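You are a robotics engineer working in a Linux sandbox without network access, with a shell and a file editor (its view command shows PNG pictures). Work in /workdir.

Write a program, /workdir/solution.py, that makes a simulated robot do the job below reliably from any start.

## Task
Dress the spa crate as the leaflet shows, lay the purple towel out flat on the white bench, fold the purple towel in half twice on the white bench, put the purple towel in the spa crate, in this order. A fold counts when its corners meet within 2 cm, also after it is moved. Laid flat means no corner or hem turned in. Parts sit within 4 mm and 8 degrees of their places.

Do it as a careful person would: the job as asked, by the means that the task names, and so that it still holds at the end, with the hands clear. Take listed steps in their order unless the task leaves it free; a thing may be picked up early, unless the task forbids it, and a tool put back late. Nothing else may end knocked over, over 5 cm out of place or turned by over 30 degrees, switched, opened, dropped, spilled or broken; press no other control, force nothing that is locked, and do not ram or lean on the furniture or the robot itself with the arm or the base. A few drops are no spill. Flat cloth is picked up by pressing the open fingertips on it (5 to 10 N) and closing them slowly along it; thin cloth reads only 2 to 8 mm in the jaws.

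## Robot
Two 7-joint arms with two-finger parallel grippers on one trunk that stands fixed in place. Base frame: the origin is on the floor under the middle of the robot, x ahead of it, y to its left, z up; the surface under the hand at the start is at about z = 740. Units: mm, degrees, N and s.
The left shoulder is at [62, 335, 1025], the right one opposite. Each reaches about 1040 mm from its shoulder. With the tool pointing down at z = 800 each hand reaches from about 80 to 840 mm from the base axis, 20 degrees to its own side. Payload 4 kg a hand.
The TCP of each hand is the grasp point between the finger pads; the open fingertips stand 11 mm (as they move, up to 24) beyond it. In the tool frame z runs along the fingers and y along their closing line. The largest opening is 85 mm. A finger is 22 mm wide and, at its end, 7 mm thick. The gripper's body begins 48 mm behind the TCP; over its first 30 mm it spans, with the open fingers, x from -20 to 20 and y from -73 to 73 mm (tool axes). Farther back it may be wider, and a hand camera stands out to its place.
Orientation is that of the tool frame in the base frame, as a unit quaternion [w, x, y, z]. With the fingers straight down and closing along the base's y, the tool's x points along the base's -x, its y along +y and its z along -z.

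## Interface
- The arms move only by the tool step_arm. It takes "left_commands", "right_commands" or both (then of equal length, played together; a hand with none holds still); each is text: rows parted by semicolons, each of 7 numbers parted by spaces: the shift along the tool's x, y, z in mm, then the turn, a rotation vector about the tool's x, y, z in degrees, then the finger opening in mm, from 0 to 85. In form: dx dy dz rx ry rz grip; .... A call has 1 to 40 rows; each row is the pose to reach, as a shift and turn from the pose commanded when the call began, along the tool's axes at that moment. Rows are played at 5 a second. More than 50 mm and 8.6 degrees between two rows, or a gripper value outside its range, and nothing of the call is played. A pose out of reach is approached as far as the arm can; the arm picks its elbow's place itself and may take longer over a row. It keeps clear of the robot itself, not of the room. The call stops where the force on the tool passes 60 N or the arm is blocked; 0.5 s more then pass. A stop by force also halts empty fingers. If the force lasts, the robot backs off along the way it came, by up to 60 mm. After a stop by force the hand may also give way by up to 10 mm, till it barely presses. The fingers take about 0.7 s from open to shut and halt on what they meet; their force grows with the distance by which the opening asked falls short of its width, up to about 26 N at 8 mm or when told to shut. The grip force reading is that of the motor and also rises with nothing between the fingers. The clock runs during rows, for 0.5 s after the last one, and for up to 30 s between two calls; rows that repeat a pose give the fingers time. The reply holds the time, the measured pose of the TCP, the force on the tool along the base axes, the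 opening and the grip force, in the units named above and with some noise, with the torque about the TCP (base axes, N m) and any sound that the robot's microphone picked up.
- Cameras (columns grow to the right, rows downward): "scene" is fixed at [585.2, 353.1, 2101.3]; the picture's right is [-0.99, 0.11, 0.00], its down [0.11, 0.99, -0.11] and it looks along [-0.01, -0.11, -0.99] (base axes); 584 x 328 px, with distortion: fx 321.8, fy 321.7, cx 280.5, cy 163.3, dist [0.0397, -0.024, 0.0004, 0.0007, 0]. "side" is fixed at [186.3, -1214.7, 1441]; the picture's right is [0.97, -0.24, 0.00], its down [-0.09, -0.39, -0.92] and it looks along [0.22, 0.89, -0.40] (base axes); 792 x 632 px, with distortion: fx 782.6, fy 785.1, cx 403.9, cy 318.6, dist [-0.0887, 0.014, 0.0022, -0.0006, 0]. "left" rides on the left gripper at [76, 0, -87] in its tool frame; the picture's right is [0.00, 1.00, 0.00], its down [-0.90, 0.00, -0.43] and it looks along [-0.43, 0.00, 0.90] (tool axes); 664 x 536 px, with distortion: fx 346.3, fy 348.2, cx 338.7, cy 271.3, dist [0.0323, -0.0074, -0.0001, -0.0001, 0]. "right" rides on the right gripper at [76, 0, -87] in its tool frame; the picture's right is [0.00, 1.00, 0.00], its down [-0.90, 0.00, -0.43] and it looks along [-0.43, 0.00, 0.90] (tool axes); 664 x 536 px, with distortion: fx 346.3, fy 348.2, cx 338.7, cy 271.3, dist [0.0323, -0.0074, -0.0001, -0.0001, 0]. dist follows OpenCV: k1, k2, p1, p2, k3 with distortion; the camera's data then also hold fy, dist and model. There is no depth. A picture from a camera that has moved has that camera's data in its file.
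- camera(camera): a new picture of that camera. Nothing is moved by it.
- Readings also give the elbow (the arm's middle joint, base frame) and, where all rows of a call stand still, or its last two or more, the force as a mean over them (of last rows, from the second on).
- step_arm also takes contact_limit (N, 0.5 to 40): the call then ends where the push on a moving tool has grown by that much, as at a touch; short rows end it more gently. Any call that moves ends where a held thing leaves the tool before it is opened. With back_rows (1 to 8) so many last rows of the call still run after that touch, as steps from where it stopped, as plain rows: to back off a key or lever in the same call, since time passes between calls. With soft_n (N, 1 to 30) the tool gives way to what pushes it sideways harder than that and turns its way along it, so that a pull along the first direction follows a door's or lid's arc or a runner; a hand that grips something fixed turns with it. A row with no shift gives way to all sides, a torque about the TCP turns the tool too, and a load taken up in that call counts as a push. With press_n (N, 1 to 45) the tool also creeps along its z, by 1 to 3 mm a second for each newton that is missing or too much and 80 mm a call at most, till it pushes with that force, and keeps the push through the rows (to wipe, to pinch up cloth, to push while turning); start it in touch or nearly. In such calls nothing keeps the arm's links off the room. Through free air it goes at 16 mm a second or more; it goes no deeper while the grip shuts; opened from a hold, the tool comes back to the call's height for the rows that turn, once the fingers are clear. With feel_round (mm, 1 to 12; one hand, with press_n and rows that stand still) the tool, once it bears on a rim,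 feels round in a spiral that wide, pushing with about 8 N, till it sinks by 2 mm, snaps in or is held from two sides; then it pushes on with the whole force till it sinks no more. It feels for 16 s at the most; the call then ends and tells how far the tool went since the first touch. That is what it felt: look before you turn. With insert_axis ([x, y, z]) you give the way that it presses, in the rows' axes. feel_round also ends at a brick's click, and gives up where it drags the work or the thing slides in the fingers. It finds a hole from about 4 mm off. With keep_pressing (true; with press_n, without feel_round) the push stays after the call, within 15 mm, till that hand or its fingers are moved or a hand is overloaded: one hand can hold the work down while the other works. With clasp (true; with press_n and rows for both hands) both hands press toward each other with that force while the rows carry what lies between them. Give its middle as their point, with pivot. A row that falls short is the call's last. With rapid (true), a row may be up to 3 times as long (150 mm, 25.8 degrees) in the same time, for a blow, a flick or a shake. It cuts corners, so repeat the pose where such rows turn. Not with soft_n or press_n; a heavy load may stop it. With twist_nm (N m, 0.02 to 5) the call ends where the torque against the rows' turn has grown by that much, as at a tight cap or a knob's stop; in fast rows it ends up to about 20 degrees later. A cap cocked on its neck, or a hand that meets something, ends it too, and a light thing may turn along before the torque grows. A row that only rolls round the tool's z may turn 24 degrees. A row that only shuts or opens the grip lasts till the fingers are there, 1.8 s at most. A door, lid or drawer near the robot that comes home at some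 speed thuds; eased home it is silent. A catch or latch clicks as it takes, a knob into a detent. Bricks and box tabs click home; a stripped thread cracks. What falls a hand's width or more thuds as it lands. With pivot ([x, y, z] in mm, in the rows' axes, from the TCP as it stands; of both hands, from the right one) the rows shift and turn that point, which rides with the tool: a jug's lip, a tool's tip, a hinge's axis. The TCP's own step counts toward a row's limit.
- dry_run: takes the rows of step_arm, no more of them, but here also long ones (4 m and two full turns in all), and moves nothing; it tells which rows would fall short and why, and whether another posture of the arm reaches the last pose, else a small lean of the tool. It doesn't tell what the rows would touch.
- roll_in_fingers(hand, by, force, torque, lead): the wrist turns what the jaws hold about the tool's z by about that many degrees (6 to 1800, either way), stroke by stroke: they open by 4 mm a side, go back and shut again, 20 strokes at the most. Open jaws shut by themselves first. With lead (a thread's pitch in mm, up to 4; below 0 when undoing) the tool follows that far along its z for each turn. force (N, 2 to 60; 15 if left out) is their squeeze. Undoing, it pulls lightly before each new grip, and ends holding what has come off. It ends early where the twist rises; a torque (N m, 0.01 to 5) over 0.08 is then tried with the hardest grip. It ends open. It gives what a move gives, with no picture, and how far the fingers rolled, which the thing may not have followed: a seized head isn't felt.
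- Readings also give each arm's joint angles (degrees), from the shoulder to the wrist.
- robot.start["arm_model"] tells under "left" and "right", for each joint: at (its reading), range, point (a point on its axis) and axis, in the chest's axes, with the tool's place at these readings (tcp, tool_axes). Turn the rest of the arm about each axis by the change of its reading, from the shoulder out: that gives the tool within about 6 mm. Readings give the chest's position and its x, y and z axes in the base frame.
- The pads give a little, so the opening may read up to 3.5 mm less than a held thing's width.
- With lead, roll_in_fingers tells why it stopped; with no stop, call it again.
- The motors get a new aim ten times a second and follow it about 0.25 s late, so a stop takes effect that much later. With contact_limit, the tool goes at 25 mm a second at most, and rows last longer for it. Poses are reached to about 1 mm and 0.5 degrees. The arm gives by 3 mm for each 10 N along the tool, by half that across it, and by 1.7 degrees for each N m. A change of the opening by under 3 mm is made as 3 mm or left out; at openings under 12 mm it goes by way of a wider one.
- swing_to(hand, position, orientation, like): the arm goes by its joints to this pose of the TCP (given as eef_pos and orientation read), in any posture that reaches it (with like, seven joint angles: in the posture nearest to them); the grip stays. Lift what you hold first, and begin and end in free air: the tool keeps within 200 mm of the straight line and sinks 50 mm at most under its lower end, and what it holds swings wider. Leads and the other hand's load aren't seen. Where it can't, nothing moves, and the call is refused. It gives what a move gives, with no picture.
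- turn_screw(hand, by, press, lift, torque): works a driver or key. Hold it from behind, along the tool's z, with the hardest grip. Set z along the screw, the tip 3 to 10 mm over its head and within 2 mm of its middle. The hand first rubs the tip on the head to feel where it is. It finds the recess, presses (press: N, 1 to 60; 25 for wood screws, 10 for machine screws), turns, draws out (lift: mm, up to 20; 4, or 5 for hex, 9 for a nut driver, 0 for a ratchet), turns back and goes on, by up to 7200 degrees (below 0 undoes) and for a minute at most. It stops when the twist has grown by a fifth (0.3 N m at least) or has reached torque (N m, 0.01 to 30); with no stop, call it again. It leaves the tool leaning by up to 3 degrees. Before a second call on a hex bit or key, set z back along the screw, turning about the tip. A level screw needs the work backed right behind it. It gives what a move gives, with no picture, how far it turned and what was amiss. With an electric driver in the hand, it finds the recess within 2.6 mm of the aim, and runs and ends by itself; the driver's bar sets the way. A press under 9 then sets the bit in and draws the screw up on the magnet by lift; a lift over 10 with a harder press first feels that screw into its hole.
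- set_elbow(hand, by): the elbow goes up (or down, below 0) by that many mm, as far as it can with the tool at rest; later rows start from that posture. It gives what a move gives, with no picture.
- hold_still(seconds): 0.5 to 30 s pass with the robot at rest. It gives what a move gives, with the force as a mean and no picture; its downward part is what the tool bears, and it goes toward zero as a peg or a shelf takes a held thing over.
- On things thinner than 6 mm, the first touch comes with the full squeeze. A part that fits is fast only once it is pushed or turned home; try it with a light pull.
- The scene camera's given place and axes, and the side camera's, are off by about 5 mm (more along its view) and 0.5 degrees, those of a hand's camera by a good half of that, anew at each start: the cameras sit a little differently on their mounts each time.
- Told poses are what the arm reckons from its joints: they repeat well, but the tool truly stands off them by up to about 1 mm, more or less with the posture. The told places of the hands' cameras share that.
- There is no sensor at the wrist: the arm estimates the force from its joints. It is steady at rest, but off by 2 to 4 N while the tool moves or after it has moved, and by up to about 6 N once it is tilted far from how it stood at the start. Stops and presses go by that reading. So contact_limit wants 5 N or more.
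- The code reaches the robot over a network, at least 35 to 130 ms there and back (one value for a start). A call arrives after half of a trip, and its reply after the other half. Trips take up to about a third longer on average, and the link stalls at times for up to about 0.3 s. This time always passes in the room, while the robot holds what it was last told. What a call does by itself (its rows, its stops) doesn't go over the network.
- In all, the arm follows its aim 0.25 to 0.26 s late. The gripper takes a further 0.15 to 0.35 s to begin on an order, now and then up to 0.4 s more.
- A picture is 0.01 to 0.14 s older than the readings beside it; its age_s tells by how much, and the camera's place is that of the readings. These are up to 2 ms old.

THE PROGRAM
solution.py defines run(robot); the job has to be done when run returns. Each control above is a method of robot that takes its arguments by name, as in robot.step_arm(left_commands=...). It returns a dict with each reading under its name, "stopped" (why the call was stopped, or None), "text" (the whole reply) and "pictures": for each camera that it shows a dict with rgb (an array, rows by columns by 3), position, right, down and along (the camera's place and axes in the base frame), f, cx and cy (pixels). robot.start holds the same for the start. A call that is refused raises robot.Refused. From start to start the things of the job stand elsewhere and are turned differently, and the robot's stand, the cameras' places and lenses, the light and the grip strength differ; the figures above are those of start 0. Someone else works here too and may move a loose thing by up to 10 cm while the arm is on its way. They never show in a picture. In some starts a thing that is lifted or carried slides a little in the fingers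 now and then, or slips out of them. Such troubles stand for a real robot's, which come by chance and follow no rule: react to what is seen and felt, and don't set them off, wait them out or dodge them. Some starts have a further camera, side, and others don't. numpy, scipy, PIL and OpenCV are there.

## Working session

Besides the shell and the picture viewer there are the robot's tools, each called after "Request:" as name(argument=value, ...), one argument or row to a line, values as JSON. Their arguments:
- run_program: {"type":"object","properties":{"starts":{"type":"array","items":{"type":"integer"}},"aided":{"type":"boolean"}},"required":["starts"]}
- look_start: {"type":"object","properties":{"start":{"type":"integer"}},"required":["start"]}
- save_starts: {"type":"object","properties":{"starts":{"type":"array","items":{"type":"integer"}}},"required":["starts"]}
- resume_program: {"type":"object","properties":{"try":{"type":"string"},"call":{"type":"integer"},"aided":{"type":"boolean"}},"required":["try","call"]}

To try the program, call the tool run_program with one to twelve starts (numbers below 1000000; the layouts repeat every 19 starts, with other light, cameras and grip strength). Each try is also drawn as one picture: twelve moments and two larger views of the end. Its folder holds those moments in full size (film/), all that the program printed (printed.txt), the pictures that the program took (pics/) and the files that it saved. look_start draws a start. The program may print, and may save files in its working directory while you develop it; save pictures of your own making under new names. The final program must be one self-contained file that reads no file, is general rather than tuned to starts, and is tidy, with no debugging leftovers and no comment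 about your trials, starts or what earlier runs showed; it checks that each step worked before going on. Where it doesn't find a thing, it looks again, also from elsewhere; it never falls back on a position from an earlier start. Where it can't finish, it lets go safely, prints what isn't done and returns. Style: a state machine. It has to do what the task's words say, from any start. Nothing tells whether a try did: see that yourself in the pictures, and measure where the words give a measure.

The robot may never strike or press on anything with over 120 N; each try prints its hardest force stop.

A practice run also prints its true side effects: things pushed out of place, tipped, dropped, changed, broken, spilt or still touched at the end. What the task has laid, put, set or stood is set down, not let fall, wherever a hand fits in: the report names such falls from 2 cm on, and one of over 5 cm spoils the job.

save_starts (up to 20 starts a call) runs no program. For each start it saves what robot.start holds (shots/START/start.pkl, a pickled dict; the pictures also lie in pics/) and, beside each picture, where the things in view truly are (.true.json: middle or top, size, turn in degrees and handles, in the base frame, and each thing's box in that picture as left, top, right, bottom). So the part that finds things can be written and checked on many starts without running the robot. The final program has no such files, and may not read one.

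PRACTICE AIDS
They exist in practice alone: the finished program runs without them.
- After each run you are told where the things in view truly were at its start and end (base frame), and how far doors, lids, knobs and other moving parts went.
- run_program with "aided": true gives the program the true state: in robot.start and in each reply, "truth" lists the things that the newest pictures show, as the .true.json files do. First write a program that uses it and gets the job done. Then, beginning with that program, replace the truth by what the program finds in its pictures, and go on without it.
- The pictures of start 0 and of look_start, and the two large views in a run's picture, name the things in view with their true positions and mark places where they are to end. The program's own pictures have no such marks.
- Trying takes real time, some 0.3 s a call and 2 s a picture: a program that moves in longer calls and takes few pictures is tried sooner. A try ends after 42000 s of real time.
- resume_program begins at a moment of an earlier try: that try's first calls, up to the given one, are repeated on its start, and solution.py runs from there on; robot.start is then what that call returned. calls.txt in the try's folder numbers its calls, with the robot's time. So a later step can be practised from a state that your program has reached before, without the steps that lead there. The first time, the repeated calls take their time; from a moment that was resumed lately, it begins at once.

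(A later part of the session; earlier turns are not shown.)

```bash
cd /workdir && for s in 201 202 203 204 208 209; do echo == $s; awk '/^RESULT/{f=1} f' runs/031_start$s/log.txt | grep -v "^RESULT\|lowest\|under #\|lay at\|release" | cut -c1-175 | head -60; done | head -210
```

```text
== 201
  see #192 a0.258 box [180. 262.] doubt inf [] T 521,425,6 608,371,7 755,327,7 558,469,58 open 0.26 top 58
hang #192 t=398 real=1280  
  pinch #197 ['l [726. 360.] c2@43 lean 5/0 m-2'] [0.8]
catch #199 t=415 real=1405  
  LOST at ['line 2008, in catch'] [0.8, 83.6]
    #217 step_arm  ['out of reach'] [] ('l', [507.4, 370.5, 1458.4], [-1.6, -0.5, -0.9], 32.8)
  see #222 a0.259 box [181. 263.] doubt inf [] T 521,425,6 608,371,7 760,329,3 559,469,58 open 0.27 top 58
hang #222 t=445 real=1504  
  pinch #227 ['l [633. 529.] c3@95 lean 0/0 m-0'] [4.8]
catch #229 t=463 real=1703  
lay_out #253 t=534 real=2432  
  see #264 a0.570 box [293. 314.] doubt 4.2 ['c1@133', 'c3@3'] T 639,420,3 449,228,7 598,395,3 473,638,3 open 0.57 top 42
hang #264 t=563 real=2777  
  pinch #269 ['l [468. 598.] c3@41 lean 0/0 m-1'] [0.0]
  pinch #274 ['l [468. 598.] c3@41 lean 0/0 m-1'] [4.4]
catch #276 t=589 real=3050  
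lay_out #289 t=622 real=3381  
  see #301 a0.539 box [272. 410.] doubt 2.6 ['c0@1', 'c3@2'] T 503,399,3 261,268,5 423,565,17 369,738,3 open 0.54 top 46
spread #301 t=652 real=3676  
  pinch #308 ['l [346. 703.] c3@41 lean 0/0 m-5', 'r [459. 400.] c0@44 lean 40/0 m-40'] [6.8, 3.6]
    #316 step_arm  ['out of reach'] [] ('r', [373.0, 363.8, 988.3], [1.0, -1.3, 0.5], 53.6)
    #317 step_arm  ['out of reach'] [] ('r', [372.8, 361.8, 999.2], [0.8, -2.3, 0.1], 53.6)
    #318 swing_to right
  see #323 a0.857 box [279. 414.] doubt 0.8 ['c1@2', 'c2@2'] T 361,356,7 632,308,3 631,722,6 431,728,11 open 0.85 top 29
spread #323 t=700 real=3924  
  pinch #330 ['l [600. 695.] c2@41 lean 0/0 m-6', 'r [601. 337.] c1@42 lean 45/0 m-23'] [6.0, 4.0]
END t=730 T 627,300,3 356,337,14 408,747,5 680,714,6 open 1.00 top 14 gaps 
== 202
  see #209 a0.260 box [161. 248.] doubt inf [] T 527,391,3 626,349,3 750,329,8 553,424,56 open 0.27 top 75
hang #209 t=413 real=1355  
  pinch #214 ['l [721. 359.] c2@42 lean 10/0 m-11'] [3.2]
catch #217 t=431 real=1575  
lay_out #224 t=456 real=1859  
    #231 step_arm  ['out of reach'] [] ('r', [256.8, 290.2, 975.3], [0.4, 1.0, 0.7], 53.6)
    #232 step_arm  ['out of reach'] [] ('r', [256.7, 290.2, 976.2], [-0.1, 1.2, 0.0], 53.6)
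    #233 swing_to right
  see #239 a0.535 box [195. 481.] doubt 1.6 ['c0@56', 'c2@65'] T 279,254,3 439,356,4 346,721,25 448,629,11 open 0.53 top 28
spread #239 t=490 real=2079  
  pinch #246 ['l [325. 698.] c2@31 lean 0/0 m-5', 'r [273. 299.] c0@46 lean 0/0 m-6'] [7.6, 4.7]
    #254 step_arm  ['out of reach'] [] ('r', [338.4, 331.9, 948.6], [1.1, -0.2, -0.2], 53.3)
    #255 step_arm  ['out of reach'] [] ('r', [338.2, 329.6, 959.8], [-0.2, 0.6, -1.2], 53.3)
    #256 swing_to right
  see #261 a0.539 box [190. 472.] doubt 0.9 ['c1@1', 'c2@13'] T 394,290,3 526,385,4 368,752,21 514,681,10 open 0.54 top 29
spread #261 t=540 real=2502  
  pinch #268 ['l [345. 728.] c2@33 lean -10/0 m-7', 'r [485. 397.] c1@43 lean 40/0 m-23'] [4.7, 4.0]
    #274 step_arm  ['out of reach'] [] ('r', [336.9, 333.7, 951.0], [1.3, 0.1, -0.4], 52.9)
    #275 step_arm  ['out of reach'] [] ('r', [337.0, 332.0, 962.0], [0.6, -0.1, 0.1], 52.9)
    #276 swing_to right
  see #281 a0.995 box [284. 421.] doubt 0.4 ['c0@1', 'c3@5'] T 598,311,3 325,316,11 311,719,3 579,726,10 open 1.00 top 11
fold_lengthwise #281 t=589 real=2931  
  pinch #288 ['l [352. 694.] c2@48 lean 0/0 m-3', 'r [360. 336.] c1@40 lean 10/0 m-5'] [6.8, 3.6]
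    #296 step_arm  ['out of reach'] [] ('r', [566.7, 331.7, 980.5], [3.0, 0.1, 0.6], 47.9)
    #297 step_arm  ['out of reach'] [] ('r', [566.2, 330.3, 989.6], [2.0, -0.8, -0.2], 47.9)
    #298 swing_to right
    layers #301 f1 try0 TRUE -18,-10 max 20 z [ 3 12] undererr +4,-0 toperr +0,+1 proud +19,+7 true +18,+10
lay_again #301 t=627 real=3198  
  pinch #305 ['l [534. 342.] c1@43 lean 0/0 m-2'] [4.0]
    layers #312 f1 try1 TRUE -12,-11 max 16 z [ 3 18] undererr -0,-4 toperr -1,+1 proud +16,+10 true +12,+11
lay_again #312 t=644 real=3330  
  pinch #316 ['l [525. 343.] c1@45 lean 0/0 m-2'] [5.8]
    layers #320 f1 try2 TRUE -14,-9 max 17 z [ 3 15] undererr +19,-0 toperr -1,+1 proud +18,+7 true +14,+9
lay_again #320 t=658 real=3459  
  pinch #324 ['l [507. 341.] c1@44 lean 0/0 m-2'] [3.6]
    layers #331 f1 try3 TRUE -10,-12 max 16 z [ 3 14] undererr +1,-5 toperr -1,+0 proud +17,+10 true +10,+12
lay_again #331 t=675 real=3593  
  pinch #335 ['l [503. 344.] c1@45 lean 0/0 m-2'] [4.3]
    layers #342 f1 try4 TRUE -10,-10 max 14 z [ 3 14] undererr +2,-5 toperr -2,-0 proud +18,+9 true +10,+10
lay_again #342 t=692 real=3701  
  pinch #346 ['l [496. 344.] c1@46 lean 0/0 m-2'] [3.6]
    layers #353 f1 try5 TRUE -11,-9 max 14 z [ 3 13] undererr +2,-6 toperr -0,-0 proud +19,+8 true +11,+9
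start_over #353 t=708 real=3785  
  see #357 a0.511 box [156. 417.] doubt 0.5 ['c0@1', 'c2@9'] T 538,311,3 527,320,13 601,712,21 588,718,6 open 0.51 top 23
hang #357 t=712 real=3796  
  pinch #362 ['l [573. 690.] c3@32 lean 0/0 m-2'] [2.9]
catch #364 t=729 real=3917  
lay_out #372 t=753 real=4068  
END t=770 T 264,274,3 464,415,4 277,769,21 450,618,9 open 0.53 top 25 gaps 
== 203
  see #191 a0.276 box [169. 245.] doubt inf [] T 538,374,6 651,383,4 772,407,7 551,434,36 open 0.28 top 63
hang #191 t=402 real=1298  
  pinch #196 ['l [735. 432.] c2@44 lean 10/0 m-12'] [3.9]
catch #199 t=421 real=1526  
lay_out #217 t=494 real=2199  
    #220 step_arm row 20 (right hand): the force on the tool [] [] ('l', [347.2, 735.8, 793.1], [1.4, 1.8, -1.2], 3.6) ('r', [356.7, 304.1, 844.4], [-4.1, 1.5, 2.4], 2.8)
  LOST at ['line 2015, in lay_out', 'line 1908, in lay', 'line 1875, in carry'] [3.6, 2.8]
  see #232 a0.292 box [175. 277.] doubt inf [] T 275,438,3 502,591,3 355,422,22 418,479,13 open 0.30 top 49
hang #232 t=533 real=2681  
  pinch #237 ['l [469. 592.] c1@33 lean 0/0 m-1'] [4.8]
catch #239 t=550 real=2916  
lay_out #266 t=659 real=4136  
  see #277 a0.593 box [250. 467.] doubt 2.7 ['c2@1', 'c1@14'] T 533,584,5 388,756,16 542,433,4 298,301,3 open 0.60 top 34
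spread #277 t=691 real=4404  
hang #277 t=691 real=4406  
  pinch #282 ['l [359. 722.] c1@44 lean -20/0 m-14'] [3.1]
catch #284 t=712 real=4580  
lay_out #292 t=759 real=5003  
    #295 step_arm row 19 (right hand): the force on the tool ['leant'] ['the left upper arm leant on something, up to 62 N'] ('l', [348.7, 737.1, 807.6], [1.0, -0.9, -0.8], 2.
  LOST at ['line 2015, in lay_out', 'line 1908, in lay', 'line 1875, in carry'] [2.8, 8.7]
    #296 step_arm  ['leant'] ['the left upper arm leant on something, up to 30 N'] ('r', [368.2, 286.7, 852.9], [-1.8, 4.8, 1.4], 43.7)
    #297 step_arm  ['out of reach', 'leant'] ['the right wrist leant on something, up to 10 N'] ('r', [368.8, 285.8, 853.5], [-2.9, 6.0, 3.0], 44.0)
    #299 step_arm  ['out of reach'] [] ('r', [368.6, 285.8, 853.3], [-1.2, 4.1, 2.3], 43.7)
    #300 step_arm  ['out of reach'] [] ('r', [368.6, 285.8, 853.3], [-1.2, 4.2, 2.3], 43.7)
    #301 swing_to right
END t=797 T 482,589,27 302,444,9 469,467,3 407,498,8 open 0.24 top 55 gaps 23:69
== 204
  see #173 a0.269 box [176. 269.] doubt inf [] T 448,383,5 545,341,5 692,325,3 469,436,59 open 0.27 top 59
hang #173 t=360 real=1162  
  pinch #178 ['l [658. 352.] c2@44 lean 0/0 m-1'] [3.5]
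catch #180 t=377 real=1313  
lay_out #188 t=407 real=1655  
  see #200 a0.639 box [273. 437.] doubt 0.7 ['c1@1', 'c2@9'] T 341,263,4 558,424,3 335,759,26 311,508,19 open 0.63 top 26
spread #200 t=438 real=1940  
hang #200 t=438 real=1941  
  pinch #205 ['l [349. 304.] c0@42 lean -10/0 m-3'] [0.0]
  pinch #210 ['l [349. 304.] c0@42 lean -10/0 m-3'] [3.5]
catch #212 t=465 real=2126  
lay_out #229 t=529 real=3048  
  see #240 a0.565 box [229. 473.] doubt 3.2 ['c2@60', 'c1@3'] T 293,778,17 491,602,7 312,302,3 426,412,3 open 0.57 top 34
hang #240 t=559 real=3313  
  pinch #245 ['l [285. 338.] c2@45 lean -25/0 m-7'] [3.2]
catch #247 t=577 real=3496  
lay_out #264 t=657 real=4283  
END t=674 T 489,254,3 350,296,11 363,674,46 529,667,5 open 0.77 top 46 gaps 
== 208
  see #374 a0.260 box [161. 229.] doubt inf [] T 486,412,5 587,375,4 684,346,6 518,468,50 open 0.26 top 79
hang #374 t=766 real=2429  
  pinch #379 ['l [669. 387.] c2@44 lean 0/0 m-0'] [0.0]
  LOST at ['line 1974, in hold_up', 'line 1856, in check_hold'] [0.0, 85.1]
  see #386 a0.252 box [162. 225.] doubt inf [] T 486,412,5 586,375,4 664,355,5 519,464,51 open 0.26 top 79
hang #386 t=785 real=2557  
  pinch #391 ['l [559. 515.] c3@65 lean 0/0 m-0'] [5.3]
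catch #393 t=802 real=2840  
lay_out #400 t=841 real=3548  
  see #411 a0.356 box [214. 350.] doubt 4.9 ['c1@2', 'c3@1'] T 507,479,3 295,303,3 337,385,3 412,645,4 open 0.36 top 39
hang #411 t=873 real=3784  
  pinch #416 ['l [304. 348.] c1@46 lean -20/0 m-5'] [2.3]
catch #418 t=890 real=3866  
lay_out #426 t=935 real=4134  
    #427 step_arm row 15 (left hand): the held thing left th ['left the tool'] [] ('l', [609.7, 731.9, 1044.1], [1.3, 0.8, 0.6], 0.0) ('r', [612.0, 271.0, 1042.4], [-2.8, -1.0
  LOST at ['line 2015, in lay_out', 'line 1906, in lay', 'line 1868, in carry', 'line 1856, in check_hold'] [0.0, 2.1]
    #429 step_arm  ['out of reach'] [] ('l', [609.5, 720.4, 1140.4], [0.1, 1.9, 0.6], 32.9)
  see #442 a0.404 box [221. 341.] doubt inf [] T 582,427,15 498,461,3 438,426,22 231,477,3 open 0.40 top 38
hang #442 t=971 real=4515  
  pinch #447 ['l [275. 486.] c3@45 lean -20/0 m-13'] [6.0]
catch #450 t=990 real=4662  
lay_out #457 t=1014 real=4909  
  see #468 a0.588 box [244. 471.] doubt 2.2 ['c0@1', 'c3@11'] T 502,404,3 253,284,3 506,567,11 335,747,11 open 0.59 top 42
spread #468 t=1041 real=5147  
  pinch #475 ['l [301. 694.] c3@63 lean 0/0 m-5', 'r [460. 408.] c0@42 lean 40/0 m-22'] [4.4, 3.2]
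END t=1076 T 237,349,11 509,350,3 474,763,10 209,744,3 open 0.97 top 11 gaps 
== 209
  see #187 a0.279 box [166. 245.] doubt inf [] T 469,380,5 573,347,5 685,324,6 488,408,54 open 0.28 top 65
hang #187 t=377 real=1250  
  pinch #192 ['l [661. 363.] c2@46 lean 0/0 m-1'] [3.2]
    #194 step_arm row 11 (left hand): the held thing left th ['left the tool'] [] ('l', [601.8, 369.5, 1052.6], [-0.7, -1.0, 0.2], 0.0)
  LOST at ['line 1976, in hold_up', 'line 1856, in check_hold'] [0.0, 85.2]
  see #200 a0.267 box [176. 248.] doubt inf [] T 465,386,6 556,333,3 618,235,7 556,359,47 open 0.28 top 56
hang #200 t=398 real=1448  
  pinch #205 ['l [615. 281.] c2@47 lean 0/0 m-1'] [5.6]
catch #207 t=415 real=1653  
lay_out #214 t=441 real=1932  
    #221 step_arm  ['out of reach'] [] ('r', [240.4, 267.1, 962.2], [-0.5, 0.4, -1.9], 53.2)
    #222 step_arm  ['out of reach'] [] ('r', [240.0, 267.2, 961.4], [-0.3, 0.4, -2.0], 53.2)
    #223 swing_to right
  see #229 a0.573 box [206. 497.] doubt 1.7 ['c1@1', 'c2@9'] T 246,288,3 415,420,4 258,781,17 431,639,6 open 0.58 top 22
spread #229 t=472 real=2173  
  pinch #236 ['l [231. 737.] c2@51 lean -10/0 m-23', 'r [372. 425.] c1@44 lean 30/0 m-23'] [6.8, 4.0]
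  see #248 a0.930 box [279. 421.] doubt 0.8 ['c0@3', 'c3@2'] T 684,319,3 423,385,16 502,780,6 723,728,3 open 0.92 top 36
spread #248 t=521 real=2575  
  pinch #255 ['l [689. 703.] c3@42 lean 40/0 m-28', 'r [652. 348.] c0@43 lean 50/0 m-30'] [4.4, 4.0]
    #261 step_arm  ['out of reach'] [] ('r', [433.5, 382.0, 888.0], [0.3, 0.4, -2.9], 53.2)
    #262 step_arm  ['out of reach'] [] ('r', [433.5, 382.0, 887.7], [0.4, 0.6, -3.0], 53.2)
    #263 swing_to right
  see #269 a1.017 box [281. 424.] doubt 0.4 ['c0@3', 'c3@3'] T 418,375,7 685,307,3 786,712,3 522,775,13 open 1.00 top 13
fold_lengthwise #269 t=568 real=2980  
  pinch #276 ['l [551. 747.] c3@40 lean -15/0 m-8', 'r [457. 388.] c0@41 lean 25/0 m-12'] [4.0, 4.4]
    layers #287 f1 try0 TRUE +2,-8 max 8 z [ 3 10] undererr -40,+7 toperr -0,+1 proud -0,+10 true +0,+8
lay_again #287 t=609 real=3299  
  pinch #292 ['l [693. 344.] c0@44 lean 0/0 m-1'] [3.6]
    layers #299 f1 try1 TRUE -12,+1 max 12 z [3 9] undererr -27,-5 toperr -0,-1 proud +11,+2 true +12,+0
lay_again #299 t=631 real=3497  
  pinch #304 ['l [663. 336.] c0@45 lean 0/0 m-2'] [6.8]
    layers #308 f1 try2 TRUE -10,-4 max 11 z [ 3 15] undererr -1,-6 toperr -2,-3 proud +12,+5 true +10,+4
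lay_again #308 t=646 real=3610  
  pinch #312 ['l [665. 342.] c0@48 lean 0/0 m-1'] [6.8]
    layers #316 f1 try3 TRUE -19,-5 max 20 z [ 3 12] undererr -3,-2 toperr -7,-3 proud +25,+8 true +19,+5
lay_again #316 t=660 real=3717  
  pinch #320 ['l [654. 347.] c0@52 lean 0/0 m-1'] [9.6]
    layers #324 f1 try4 TRUE -25,-5 max 25 z [ 3 13] undererr +3,-2 toperr -7,-5 proud +30,+10 true +25,+5
lay_again #324 t=673 real=3782  
  pinch #328 ['l [644. 349.] c0@52 lean 0/0 m-1'] [10.4]
    layers #332 f1 try5 TRUE -34,-5 max 35 z [ 3 14] undererr +3,-2 toperr -3,-8 proud +37,+11 true +34,+5
start_over #332 t=687 real=3850  
  see #336 a0.508 box [145. 429.] doubt 0.8 ['c1@3', 'c3@3'] T 666,311,14 698,298,3 791,703,3 804,689,7 open 0.51 top 29
hang #336 t=691 real=3863  
  pinch #341 ['l [674. 337.] c0@27 lean 0/0 m-1'] [1.6]
    #343 step_arm row 20 (left hand): the held thing left th ['left the tool'] [] ('l', [550.3, 371.8, 1257.0], [-0.8, 0.5, -0.8], 0.0)
  LOST at ['line 1976, in hold_up', 'line 1856, in check_hold'] [0.0, 48.0]
END t=710 T 541,468,3 542,413,28 650,415,3 609,312,4 open 0.18 top 91 gaps 01:55
```

```bash
cd /workdir; cat src/h_fold.py; cat src/y_run.py; cat build.sh
```

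```text
# ---------------------------------------------------------------- the job: the towel

HANG = np.array([520.0, 385.0, 1375.0])
CATCH = np.array([550.0, 400.0, 910.0])
CATCH_AXES = tool_axes(88, 72)
HEM_BULGE = np.array([4.0, 2.0])
NOOK = Pose(at(CRATE_HALF - WALL, 0))
TUNE = dict(gate=30, opening=0, press=15, back=58)


class Lost(Exception):
    """The towel is not where it was seen, or not in the fingers."""


class TowelHands(Lookout):
    """Seeing, taking, carrying and laying down cloth."""

    def obstacles(self):
        return [*SURROUNDINGS, *self.scene.things()]

    def see_towel(self):
        """Looks from two sides, or more, until the whole outline shows."""
        views = []
        for _ in range(6):
            place = at(np.clip(self.towel_place[:2], (380, -50), (700, 600)), BENCH_Z)
            views = views[-2:] + [self.view("left", place, 520, 12, views[-2:], grip=85)]
            outline = Outline(views)
            if outline.area and outline.whole and len(views) > 1:
                self.outline, self.towel_place = outline, outline.middle
                return outline
            if not outline.area:
                self.park(*HANDS)
                outline, views = Outline([self.rig.look("scene")]), []
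            self.towel_place = 0.6 * outline.middle + 0.4 * outline.unseen if outline.area else at((450, 500), BENCH_Z)
        raise GiveUp("the towel doesn't show")

    def pinch(self, pinches, least=1.5, lift=28):
        """Presses the open fingers on the cloth and sweeps the outer finger up to the inner one."""
        rig, rows = self.rig, {}
        for hand, pinch in pinches.items():
            there = rig.travel({hand: pinch.tool(pinch.opening).moved(80 * UP)}, CLEAR_Z + 35, self.scene.solids(), pinch.opening)
            if not there or self.outline.mismatch(rig.look(hand), pinch.spot) > 0.2:
                raise Lost
            rows[hand] = [(pinch.tool(pinch.opening).moved(z * UP), pinch.opening) for z in (55, 37, 23, 13, 6, 1, -1, -1)]
        rig.play(rows)
        for hand, pinch in pinches.items():
            start, shut = rig.pose(hand) @ pinch.tool(pinch.opening).inv(), 4 + 0.6 * pinch.rest
            widths = np.linspace(pinch.opening, shut + 8, int(pinch.opening - shut - 8) // 6 + 1)[1:]
            steps = [(width, width) for width in widths] + [(shut + more, 0) for more in (4, 1, 0, 0)]
            rows[hand] = [(start @ pinch.tool(width), grip) for width, grip in steps]
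        rig.play(rows)
        self.check_hold(*pinches, least=least)
        if lift:
            rig.together({hand: [rig.pose(hand).moved(lift * UP)] for hand in pinches}, 14)

    def check_hold(self, *hands, least=0.8):
        if min(map(self.rig.opening, hands)) < least:
            raise Lost

    def carry(self, paths, step=25.0):
        """Carries cloth along {hand: [(point, the camera's side, swing), ...]}."""
        rig, poses = self.rig, {hand: [] for hand in paths}
        for hand, path in paths.items():
            pose = rig.pose(hand)
            for point, side, swing in path:
                pose = carry_pose(rig.arms[hand], self.obstacles(), point, side, swing, 45 * (point[2] < BENCH_Z + 35), pose)[0]
                poses[hand].append(pose)
        for _ in range(3):
            stopped = rig.together(poses, step)
            self.check_hold(*paths)
            if not stopped:
                return
            if "left the tool" not in stopped:
                break
            first = np.argmin(sum(norm(Pose.stack(poses[hand]).p - rig.pose(hand).p) for hand in poses))
            poses = {hand: poses[hand][first:] for hand in poses}
        raise Lost

    def held_point(self, hand):
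        return self.rig.pose(hand).apply(tip_reach(0) * UP)

    def release(self, ways, opening, tip=0.0):
        """One finger stays put on the cloth while the other opens along the hand's way and lets the edge down; then both rise."""
        rig, rows = self.rig, {}
        for hand, way in ways.items():
            here, now = rig.pose(hand), rig.opening(hand)
            rear, wide = -np.sign(here.R[:, 1] @ way), max(opening, now + 20)
            pin, widths = here.apply((0, rear * now / 2, tip_reach(now))), np.arange(max(13, now + 4), wide + 5, 5).clip(0, 85)
            rows[hand] = []
            for width in [widths[0], *widths, widths[-1], widths[-1]]:
                axes = from_rotvec(np.cross(way, UP) * tip * (width - now) / (wide - now)) @ here.R
                rows[hand].append((Pose(pin - axes @ (0, rear * width / 2, tip_reach(width)), axes), width))
        rig.play(rows)
        rig.play({hand: [(track[-1][0].moved(z * UP), track[-1][1]) for z in (4, 10, 20, 35, 55, 80, 110)] for hand, track in rows.items()})

    def drop_hold(self, hand):
        self.release({hand: unit(at(self.rig.pose(hand).R[:, 1], 0))}, self.rig.opening(hand) + 30, 12)

    def lay(self, frame, span, depth, flanks):
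        """Trails the cloth that hangs between the hands out on the bench, and lets go."""
        trail = frame.R[:, 0]

        def paths(stations, swing):
            return {hand: [(frame.apply((back, side * span / 2, height)), frame.yaw + flanks[hand], swing * trail)
                           for back, height in stations] for hand, side in zip(HANDS, (1, -1))}

        stations = lay_path(depth)
        self.carry(paths(stations[:1] + (0, 25), 10), 35)
        self.rig.note(self.rig.robot.hold_still(seconds=1.0))
        self.carry(paths(stations, 10))
        self.release({hand: -trail for hand in HANDS}, BITE + 13, 12)
        self.towel_place = frame.apply((depth / 2, 0, 0))

    def lay_down(self):
        """Lays down what the hands still hold of the towel, and lifts them clear."""
        rig = self.rig
        shut = [hand for hand in HANDS if rig.grip[hand] == 0]
        holding = [hand for hand in shut if rig.opening(hand) > 0.8]
        high = any(self.held_point(hand)[2] > BENCH_Z + 40 for hand in holding)
        for hand in HANDS:
            if hand in shut and not (high and hand == holding[0]):
                self.drop_hold(hand)
            if high and hand != holding[0]:
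                self.park(hand)
        if high:
            hand = holding[0]
            point, side = self.held_point(hand), bearing(rig.pose(hand).R[:, 1]) + 90
            for point in (at(point, max(point[2], 1000)), at((520, 470), 1000), at((330, 440), BENCH_Z + 15)):
                rig.move(hand, carry_pose(rig.arms[hand], self.obstacles(), point, side)[0], step=30)
            self.drop_hold(hand)
            self.towel_place = at((450, 460), BENCH_Z)


class Folder(TowelHands):
    """The states that spread the towel, fold it and put it in the crate."""

    folds, laid_areas, meetings, stowed = 0, None, (), False

    def let_down(self):
        self.lay_down()
        return self.study

    def study(self):
        """Chooses the next step from the towel's outline."""
        self.count("handling the towel", 40)
        outline = self.see_towel()
        if self.scene.crate_holds(outline.middle):
            return self.check_stowed
        if self.folds and outline.is_folded(self.folds) and not self.meetings:
            return self.fold_across if self.folds == 1 else self.stow
        self.folds = 0
        if outline.is_flat():
            return self.fold_lengthwise
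        self.pair, doubt = outline.long_edge()
        stuck = len(self.laid_areas or ()) > 1 and outline.area < min(self.laid_areas[-2] + 4000, 0.9 * LONG * SHORT)
        return self.spread if doubt < 3 and outline.area > 0.42 * LONG * SHORT and not stuck else self.hang

    def hang(self):
        """Takes the tip that stands out the most; of a towel that may be doubled, the top layer alone."""
        rig, outline, options = self.rig, self.outline, []
        for tip in outline.tips:
            pinch = plan_pinch(rig.arms["left"], self.obstacles(), tip.place + 44 * tip.inward, -tip.inward, 52, turns=(0, 25, -25))
            spot = tuple(np.round(tip.place[:2] / 40))
            options.append((pinch.merit + norm(tip.place - outline.middle) - 0.5 * max(tip.angle - 95, 0) - 40 * self.tries[spot], spot, pinch))
        _, spot, pinch = max(options, key=lambda option: option[0])
        self.tries[spot] += 1
        layers = int(LONG * SHORT / outline.area + 0.5) if self.laid_areas is not None else 1
        for height in (20, 14, 8, 0)[-layers:]:
            self.pinch({"left": replace(pinch, spot=pinch.spot + height * UP)}, least=0)
            if rig.opening("left") > 1.5:
                break
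        rig.shift("left", 45 * UP, step=20)
        return self.hold_up

    def hold_up(self):
        self.check_hold("left")
        self.rig.travel({"left": finger_pose(HANG, tool_axes(10, 35))}, 0, self.scene.solids(), step=35)
        self.check_hold("left")
        return self.catch

    def catch(self):
        """The lowest point of the hanging towel is a corner: the right hand takes it."""
        rig, solids, low, offsets = self.rig, self.scene.solids(), CATCH + 20 * UP, [105, -70]
        ahead, beside = unit(at(CATCH_AXES[:, 2], 0)), CATCH_AXES[:, 1]
        for _ in range(4):
            views, held = [], self.held_point("left")
            for offset in offsets:
                rig.travel({"right": Pose(low - 185 * ahead + offset * beside + 85 * UP, CATCH_AXES)}, 0, solids, 85)
                views.append(rig.look("right"))
            self.check_hold("left")
            seen, offsets = lowest_point(views, held), offsets[::-1]
            if seen is None:
                low = at(held, 930 + 90 * (low[2] < 980))
                continue
            low, tool = seen, Pose(seen + 28 * UP, CATCH_AXES).backed(-6)
            path = [tool.backed(110).moved(-20 * UP), tool.backed(20).moved(-15 * UP), tool]
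            top = at(held + CATCH - low, min(held[2] + CATCH[2] - low[2], HANG[2]))
            if comfort(rig.arms["right"], Pose.stack(path), 85, solids).min() < -10 and norm(top - held) > 25:
                self.carry({"left": [(top, 10, 0 * UP)]}, 10)
                low = low + top - held
            else:
                rig.move("right", *path, step=20, rest=1)
                rig.set_grip("right", 16, rows=6)
                rig.set_grip("right", 0)
                if rig.opening("right") > 1.5:
                    return self.lay_out
                rig.set_grip("right", 85)
                rig.move("right", path[0], step=20)
            rig.note(rig.robot.hold_still(seconds=4.0))
        raise Lost

    def lay_out(self):
        """Lays the towel down between the two points that the hands have taken."""
        rig = self.rig
        span, depth = norm(self.held_point("left") - self.held_point("right")) - 5, LONG * SHORT / DIAGONAL
        frame = plan_lay(rig.arms, self.scene, np.array([(-25, -span / 2 - 20), (depth, -100), (depth, 100), (-25, span / 2 + 20)]))
        self.lay(frame, span, depth, {"left": 0, "right": 90})
        self.laid_areas, self.tries["taking a hem"] = (), 0
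        return self.study

    def spread(self):
        """Takes the two ends of a long hem and lays the towel out from it."""
        rig, tips = self.rig, sorted(self.pair, key=lambda tip: -tip.place @ heading(80))
        along, depth = unit(tips[0].place - tips[1].place), SHORT - BITE
        inward = np.cross(UP, along) * np.sign(np.cross(UP, along) @ (self.outline.middle - tips[0].place))
        insets = [np.clip(40 / np.tan(np.radians(min(tip.angle, 89))), 22, 45) for tip in tips]
        span = min(norm(tips[0].place - tips[1].place) + 14, LONG) - sum(insets)
        frame = plan_lay(rig.arms, self.scene, np.array([(-BITE, -LONG / 2), (depth, -LONG / 2), (depth, LONG / 2), (-BITE, LONG / 2)]))
        pinches = {}
        for hand, tip, inset, side in zip(HANDS, tips, insets, (1, -1)):
            hem = tip.arm(-side * along)
            square = np.cross(UP, hem) * np.sign(np.cross(UP, hem) @ tip.inward)
            turned = turn(UP, frame.yaw + 90 - bearing(along)) @ -square
            later = [(frame.apply((back, side * span / 2, height)), turned) for back, height in lay_path(depth)[[0, -1]]]
            pinches[hand] = plan_pinch(rig.arms[hand], self.obstacles(), tip.place + inset * hem + BITE * square, -square, BITE + 11,
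                                       turns=(0, 20, -20), later=later)
        self.tries["taking a hem"] += 1
        if min(pinch.merit for pinch in pinches.values()) < -50 or self.tries["taking a hem"] > 2:
            return self.hang
        self.pinch(pinches)
        del self.tries["taking a hem"]
        flanks = {hand: 90 * np.round(wrap(pinches[hand].side - bearing(along) + 90) / 90) for hand in HANDS}
        if max(tip.flaw for tip in tips) > 1:
            high = int(tips[1].angle < tips[0].angle)
            low = frame.apply((170, (2 * high - 1) * 70, 110))
            points = {HANDS[1 - high]: low, HANDS[high]: low + (1 - 2 * high) * 150 * frame.R[:, 1] + 290 * UP}
            self.carry({hand: [(points[hand], frame.yaw + flanks[hand], 0 * UP)] for hand in HANDS}, 35)
        self.lay(frame, span, depth, flanks)
        self.laid_areas = (*(self.laid_areas or ()), self.outline.area)
        return self.study

    def fold_lengthwise(self):
        """Both hands take the near corners to the far ones. The upper half goes a little to the left, as the next fold shifts it back."""
        rig, (frame, _), tips = self.rig, self.outline.box, self.outline.corners()
        ahead, left = frame.R.T[:2]
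        meetings, pinches, paths = {}, {}, {}
        for hand, side, near, far, shift in zip(HANDS, (1, -1), tips[1::-1], tips[:1:-1], (1, -12)):
            meetings[hand] = Meeting(np.array([ahead, side * left]), far.place - HEM_BULGE[0] * ahead, (-1, shift))
            spot = near.place + INSET * near.arm(-side * left) + BITE * near.arm(ahead)
            pinches[hand] = plan_pinch(rig.arms[hand], self.obstacles(), spot, -ahead, BITE + 11, later=[(spot + 205 * ahead, -ahead)])
        self.pinch(pinches)
        self.carry({hand: [(pinch.spot + way * ahead + height * UP, pinch.side, 0 * UP) for way, height in ((22, 40), (100, 90), (145, 74))]
                    for hand, pinch in pinches.items()}, 18)
        for hand, side, flap in zip(HANDS, (1, -1), (24, 43)):
            self.see_under(hand, meetings[hand], CLOTH_Z, 35)
            goal = meetings[hand].under + (7 - side * (INSET - 2)) * left - flap * ahead
            paths[hand] = [(goal - back * ahead + height * UP, pinches[hand].side, lean * ahead)
                           for back, height, lean in ((12, 38, 10), (0, 17, 16), (0, 6, 16))]
        self.carry(paths, 18)
        self.release({hand: ahead for hand in HANDS}, 44)
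        self.folds, self.meetings, self.towel_place = 1, [meetings["right"], meetings["left"]], frame.apply((SHORT / 4, 0, 0))
        return self.measure_fold

    def see_under(self, hand, meeting, z, within):
        """Sees where the lower corner lies while the upper one is held up; tells whether it showed."""
        seen = Outline([self.rig.look(hand)], z).square_corner(meeting.under, meeting.outs, within)
        meeting.under = meeting.under if seen is None else seen - HEM_BULGE @ meeting.outs
        return seen is not None

    def see_layers(self, meeting, floor=0):
        """Looks down on corners that meet and notes the top one; gives how far the others stand out from under it, or None."""
        top_z = BENCH_Z + floor + 11 * self.folds
        view = self.view("left", at(meeting.under, top_z), 250, 0)
        seen = layer_corners(view, meeting.under, meeting.outs, top_z, top_z - 6 * self.folds)
        if seen is None:
            return None
        self.outline, meeting.top = Outline([view], top_z - 3), seen[0]
        return meeting.outs @ (seen[1] - seen[0]) - 1.5

    def measure_fold(self):
        """Measures how well the corners of the last fold meet."""
        if not self.meetings:
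            return self.study
        meeting = self.meetings[0]
        proud = self.see_layers(meeting)
        if proud is None:
            return self.start_over
        off = meeting.outs @ (meeting.top - meeting.under)
        if self.folds == 2:
            if norm(np.maximum(proud, off)) > TUNE["gate"]:
                return self.start_over
        else:
            off = np.where(proud > 3, -proud, np.maximum(off, -2))
            meeting.under, meeting.miss = meeting.top - off @ meeting.outs, off - meeting.aim
            if norm(meeting.miss / (10, 9)) > 1 + 0.1 * meeting.tries or norm(off) > 17:
                return self.lay_again if meeting.tries < 5 else self.start_over
        del self.meetings[0]
        return self.measure_fold

    def lay_again(self):
        """Pinches the upper half alone, by its corner, and lays that on the lower corner."""
        rig, meeting = self.rig, self.meetings[0]
        meeting.tries += 1
        out, before = meeting.outs[0], meeting.under
        spot = meeting.top - np.array([BITE, INSET]) @ meeting.outs + meeting.height * UP
        pinch = plan_pinch(rig.arms["left"], self.obstacles(), spot, out, BITE + 11)
        self.pinch({"left": pinch}, least=0, lift=0)
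        if 1.5 < rig.opening("left") < 5.8:
            self.carry({"left": [(spot - back * out + height * UP, pinch.side, 0 * UP) for back, height in ((4, 20), (14, 38))]}, 14)
            self.see_under("left", meeting, BENCH_Z + 4, 20)
            goal = meeting.top - (meeting.miss + (27, 20)) @ meeting.outs + meeting.under - before + 6 * UP
            self.carry({"left": [(goal - back * out + height * UP, pinch.side, lean * out)
                                 for back, height, lean in ((8, 28, 7), (0, 11, 12), (0, 0, 12))]}, 18)
        else:
            meeting.height += 1.5 if rig.opening("left") > 1.5 else -1.5
        self.release({"left": out}, BITE + 9)
        return self.measure_fold

    def start_over(self):
        self.count("folding the towel", 8)
        self.folds = 0
        self.see_towel()
        return self.hang

    def fold_across(self):
        """The left hand takes the strip's near end, draws the strip toward the crate as it lifts, and lays it on the far end."""
        arm, (ahead, left) = self.rig.arms["left"], self.outline.box[0].R.T[:2]
        meeting = Meeting(np.array([left, ahead]), self.outline.corner((1, 1)) - 110 * left)
        spot = self.outline.corner((1, -1)) - 55 * ahead + 52 * left
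        pinch = plan_pinch(arm, self.obstacles(), spot, -left, 65, 7, later=[(spot + 200 * left + 25 * UP, -left)])
        self.pinch({"left": pinch}, least=5)
        self.carry({"left": [(spot + way * left + height * UP, pinch.side, 0 * UP) for way, height in ((0, 175), (120, 150))]}, 20)
        if not self.see_under("left", meeting, CLOTH_Z + 6, 70):
            raise Lost
        meeting.under = meeting.under - 2 * left - ahead
        goal = meeting.under - 49 * ahead - 58 * left
        self.carry({"left": [(goal - back * left + height * UP, pinch.side, lean * left)
                             for back, height, lean in ((100, 125, 0), (20, 60, 8), (0, 29, 14), (0, 15, 14))]}, 15)
        self.release({"left": left}, 65)
        self.folds, self.meetings, self.towel_place = 2, [meeting], goal - 60 * left
        return self.measure_fold

    def stow(self):
        """Takes the folded towel where its corners meet, and trails it into the crate with that end toward its nook."""
        rig, arm, (frame, size) = self.rig, self.rig.arms["left"], self.outline.box
        corner, hold = frame.inv().apply(self.outline.corner((1, 1))), Pose((-50, -64, 0), turn(UP, 90))
        start, depth = frame @ hold.moved(corner), corner[1] + hold.p[1] + size[1] / 2
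        self.watch_crate("left")
        solids, place = self.obstacles(), NOOK @ Pose((-16, -20, FLOOR), turn(UP, -7)) @ hold
        goal = self.scene.crate @ place
        later = [(goal.apply(point), goal.R[:, 0]) for point in ((0, 0, 15), (-depth, 0, depth + 170))]
        pinch = plan_pinch(arm, solids, start.p, start.R[:, 0], 77, 18, later=later)
        self.pinch({"left": pinch}, least=10)
        self.carry({"left": [(start.apply((70 - depth, 0, depth + more)), pinch.side, 0 * UP) for more in (0, 175)]}, 20)
        for _ in range(3):
            goal = self.scene.crate @ place
            side = pinch.side + wrap(goal.yaw - start.yaw)
            over = carry_pose(arm, solids, goal.apply((12 - depth, 0, depth + 170)), side)[0]
            self.towel_place = goal.p
            rig.travel({"left": over}, 0, solids, step=25)
            self.check_hold("left")
            view = rig.look("left")
            if not (self.crate_has_moved(view) and self.follow_crate(view)):
                break
        stations = (depth - 12, depth + 55, 0), (depth - 12, depth + 8, 0), (depth - 48, depth - 22, 0), (48, 60, 0), (6, 28, -8), (0, 13, -8)
        self.carry({"left": [(goal.apply((-back, 0, height)), side, lean * goal.R[:, 0]) for back, height, lean in stations]}, 15)
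        self.release({"left": goal.R[:, 0]}, 52, 14)
        self.towel_place, self.stowed = self.scene.crate.p, True
        return self.square_up

    def see_nook(self):
        """Looks at the towel's corners in the crate's nook; gives that nook, their meeting and how far lower ones stand out."""
        self.watch_crate("left")
        nook = self.scene.crate @ NOOK
        meeting = Meeting(nook.R.T[1::-1], nook.apply((-15, -15, 0)))
        return nook, meeting, self.see_layers(meeting, FLOOR)

    def square_up(self):
        """Slides the towel into the nook, where the walls line its layers up."""
        nook, meeting, proud = self.see_nook()
        if proud is not None:
            self.slide(meeting, nook.apply((8, 8, 0)) - meeting.top)
        return self.check_stowed

    def slide(self, meeting, way):
        rig, opening = self.rig, TUNE["opening"]
        spot = meeting.top - TUNE["back"] * meeting.outs.sum(0) + (FLOOR + TUNE["press"]) * UP
        sides = bearing(meeting.outs.sum(0)) + np.arange(0, 360, 180 if opening else 45)
        options = [carry_pose(rig.arms["left"], self.obstacles(), spot + way, side, opening=opening) for side in sides]
        tool = max(options, key=lambda option: option[1] - 0.03 * angle_between(option[0].R[:, 0], rig.pose("left").R[:, 0]))[0]
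        tool = finger_pose(spot, tool.R, opening)
        self.go("left", tool.moved(70 * UP), grip=opening)
        rig.move("left", tool.moved(20 * UP), step=20)
        rig.move("left", tool, tool.moved(way), step=4, rest=2)
        rig.move("left", *(tool.moved(way + z * UP) for z in (8, 25, 80)), step=25)

    def check_stowed(self):
        """Sees that the towel lies within the crate's walls, still folded."""
        outline = self.see_towel()
        if self.stowed and self.folds == 2 and outline.is_folded(2) and self.scene.crate_holds(outline.rim):
            proud = self.see_nook()[2]
            if proud is not None and norm(proud) < 18:
                return self.check_job
        self.outline, self.stowed = outline, False
        return self.fetch

    def fetch(self):
        """Takes the towel out of the crate again by its middle."""
        self.count("putting the towel in the crate", 4)
        outline, self.folds = self.outline, 0
        spot = at(outline.grid.xy.reshape(-1, 2)[outline.depth.argmax()], BENCH_Z + FLOOR + 8)
        pinch = plan_pinch(self.rig.arms["left"], self.obstacles(), spot, outline.box[0].R[:, 1], 50, turns=(0, 90, 180, -90))
        self.pinch({"left": pinch})
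        self.carry({"left": [(spot + height * UP, pinch.side, 0 * UP) for height in (250, 350)]}, 20)
        return self.let_down


# ---------------------------------------------------------------- the job as a whole

class Job(Dresser, Folder):
    """Runs the states, one after the other, from the survey to the last check."""

    def turn_to_towel(self):
        if self.scene.towel:
            self.towel_place, self.scene.towel = self.scene.towel.pose.p, None
        return self.study

    def check_job(self):
        """Sees that the parts have stayed in their places while the towel was handled."""
        views = []
        for part in PARTS:
            if not self.confirm(part, "left", views):
                self.count("keeping the crate dressed", 2)
                return self.choose_part
        self.park(*HANDS)
        return None

    def let_all_go(self):
        """Sets down whatever the hands hold, and takes them away."""
        if self.loaded:
            self.put_back()
        else:
            self.lay_down()
        self.park(*HANDS)

    def undone(self):
        steps = ["placing the " + part.name for part in PARTS if part not in self.scene.seated]
        return steps + ["laying the towel flat and folding it", "the second fold"][self.folds:] + ["putting the towel in the crate"] * (not self.stowed)

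    def run(self):
        state = self.survey
        while state:
            try:
                state = state()
            except Lost:
                state = self.let_down


def run(robot):
    job = Job(robot)
    try:
        job.run()
        print("Done: the crate is dressed and the folded towel lies in it.")
    except (GiveUp, robot.Refused) as reason:
        print("Stopped: %s. Not done: %s." % (reason, "; ".join(job.undone()) or "the last check"))
        job.let_all_go()
#!/bin/bash
# build.sh file... : solution.py = library + given files
cat src/[a-w]_*.py "$@" > solution.py && python3 -m pyflakes solution.py 2>/dev/null; python3 -c "import ast;ast.parse(open('solution.py').read())"
```

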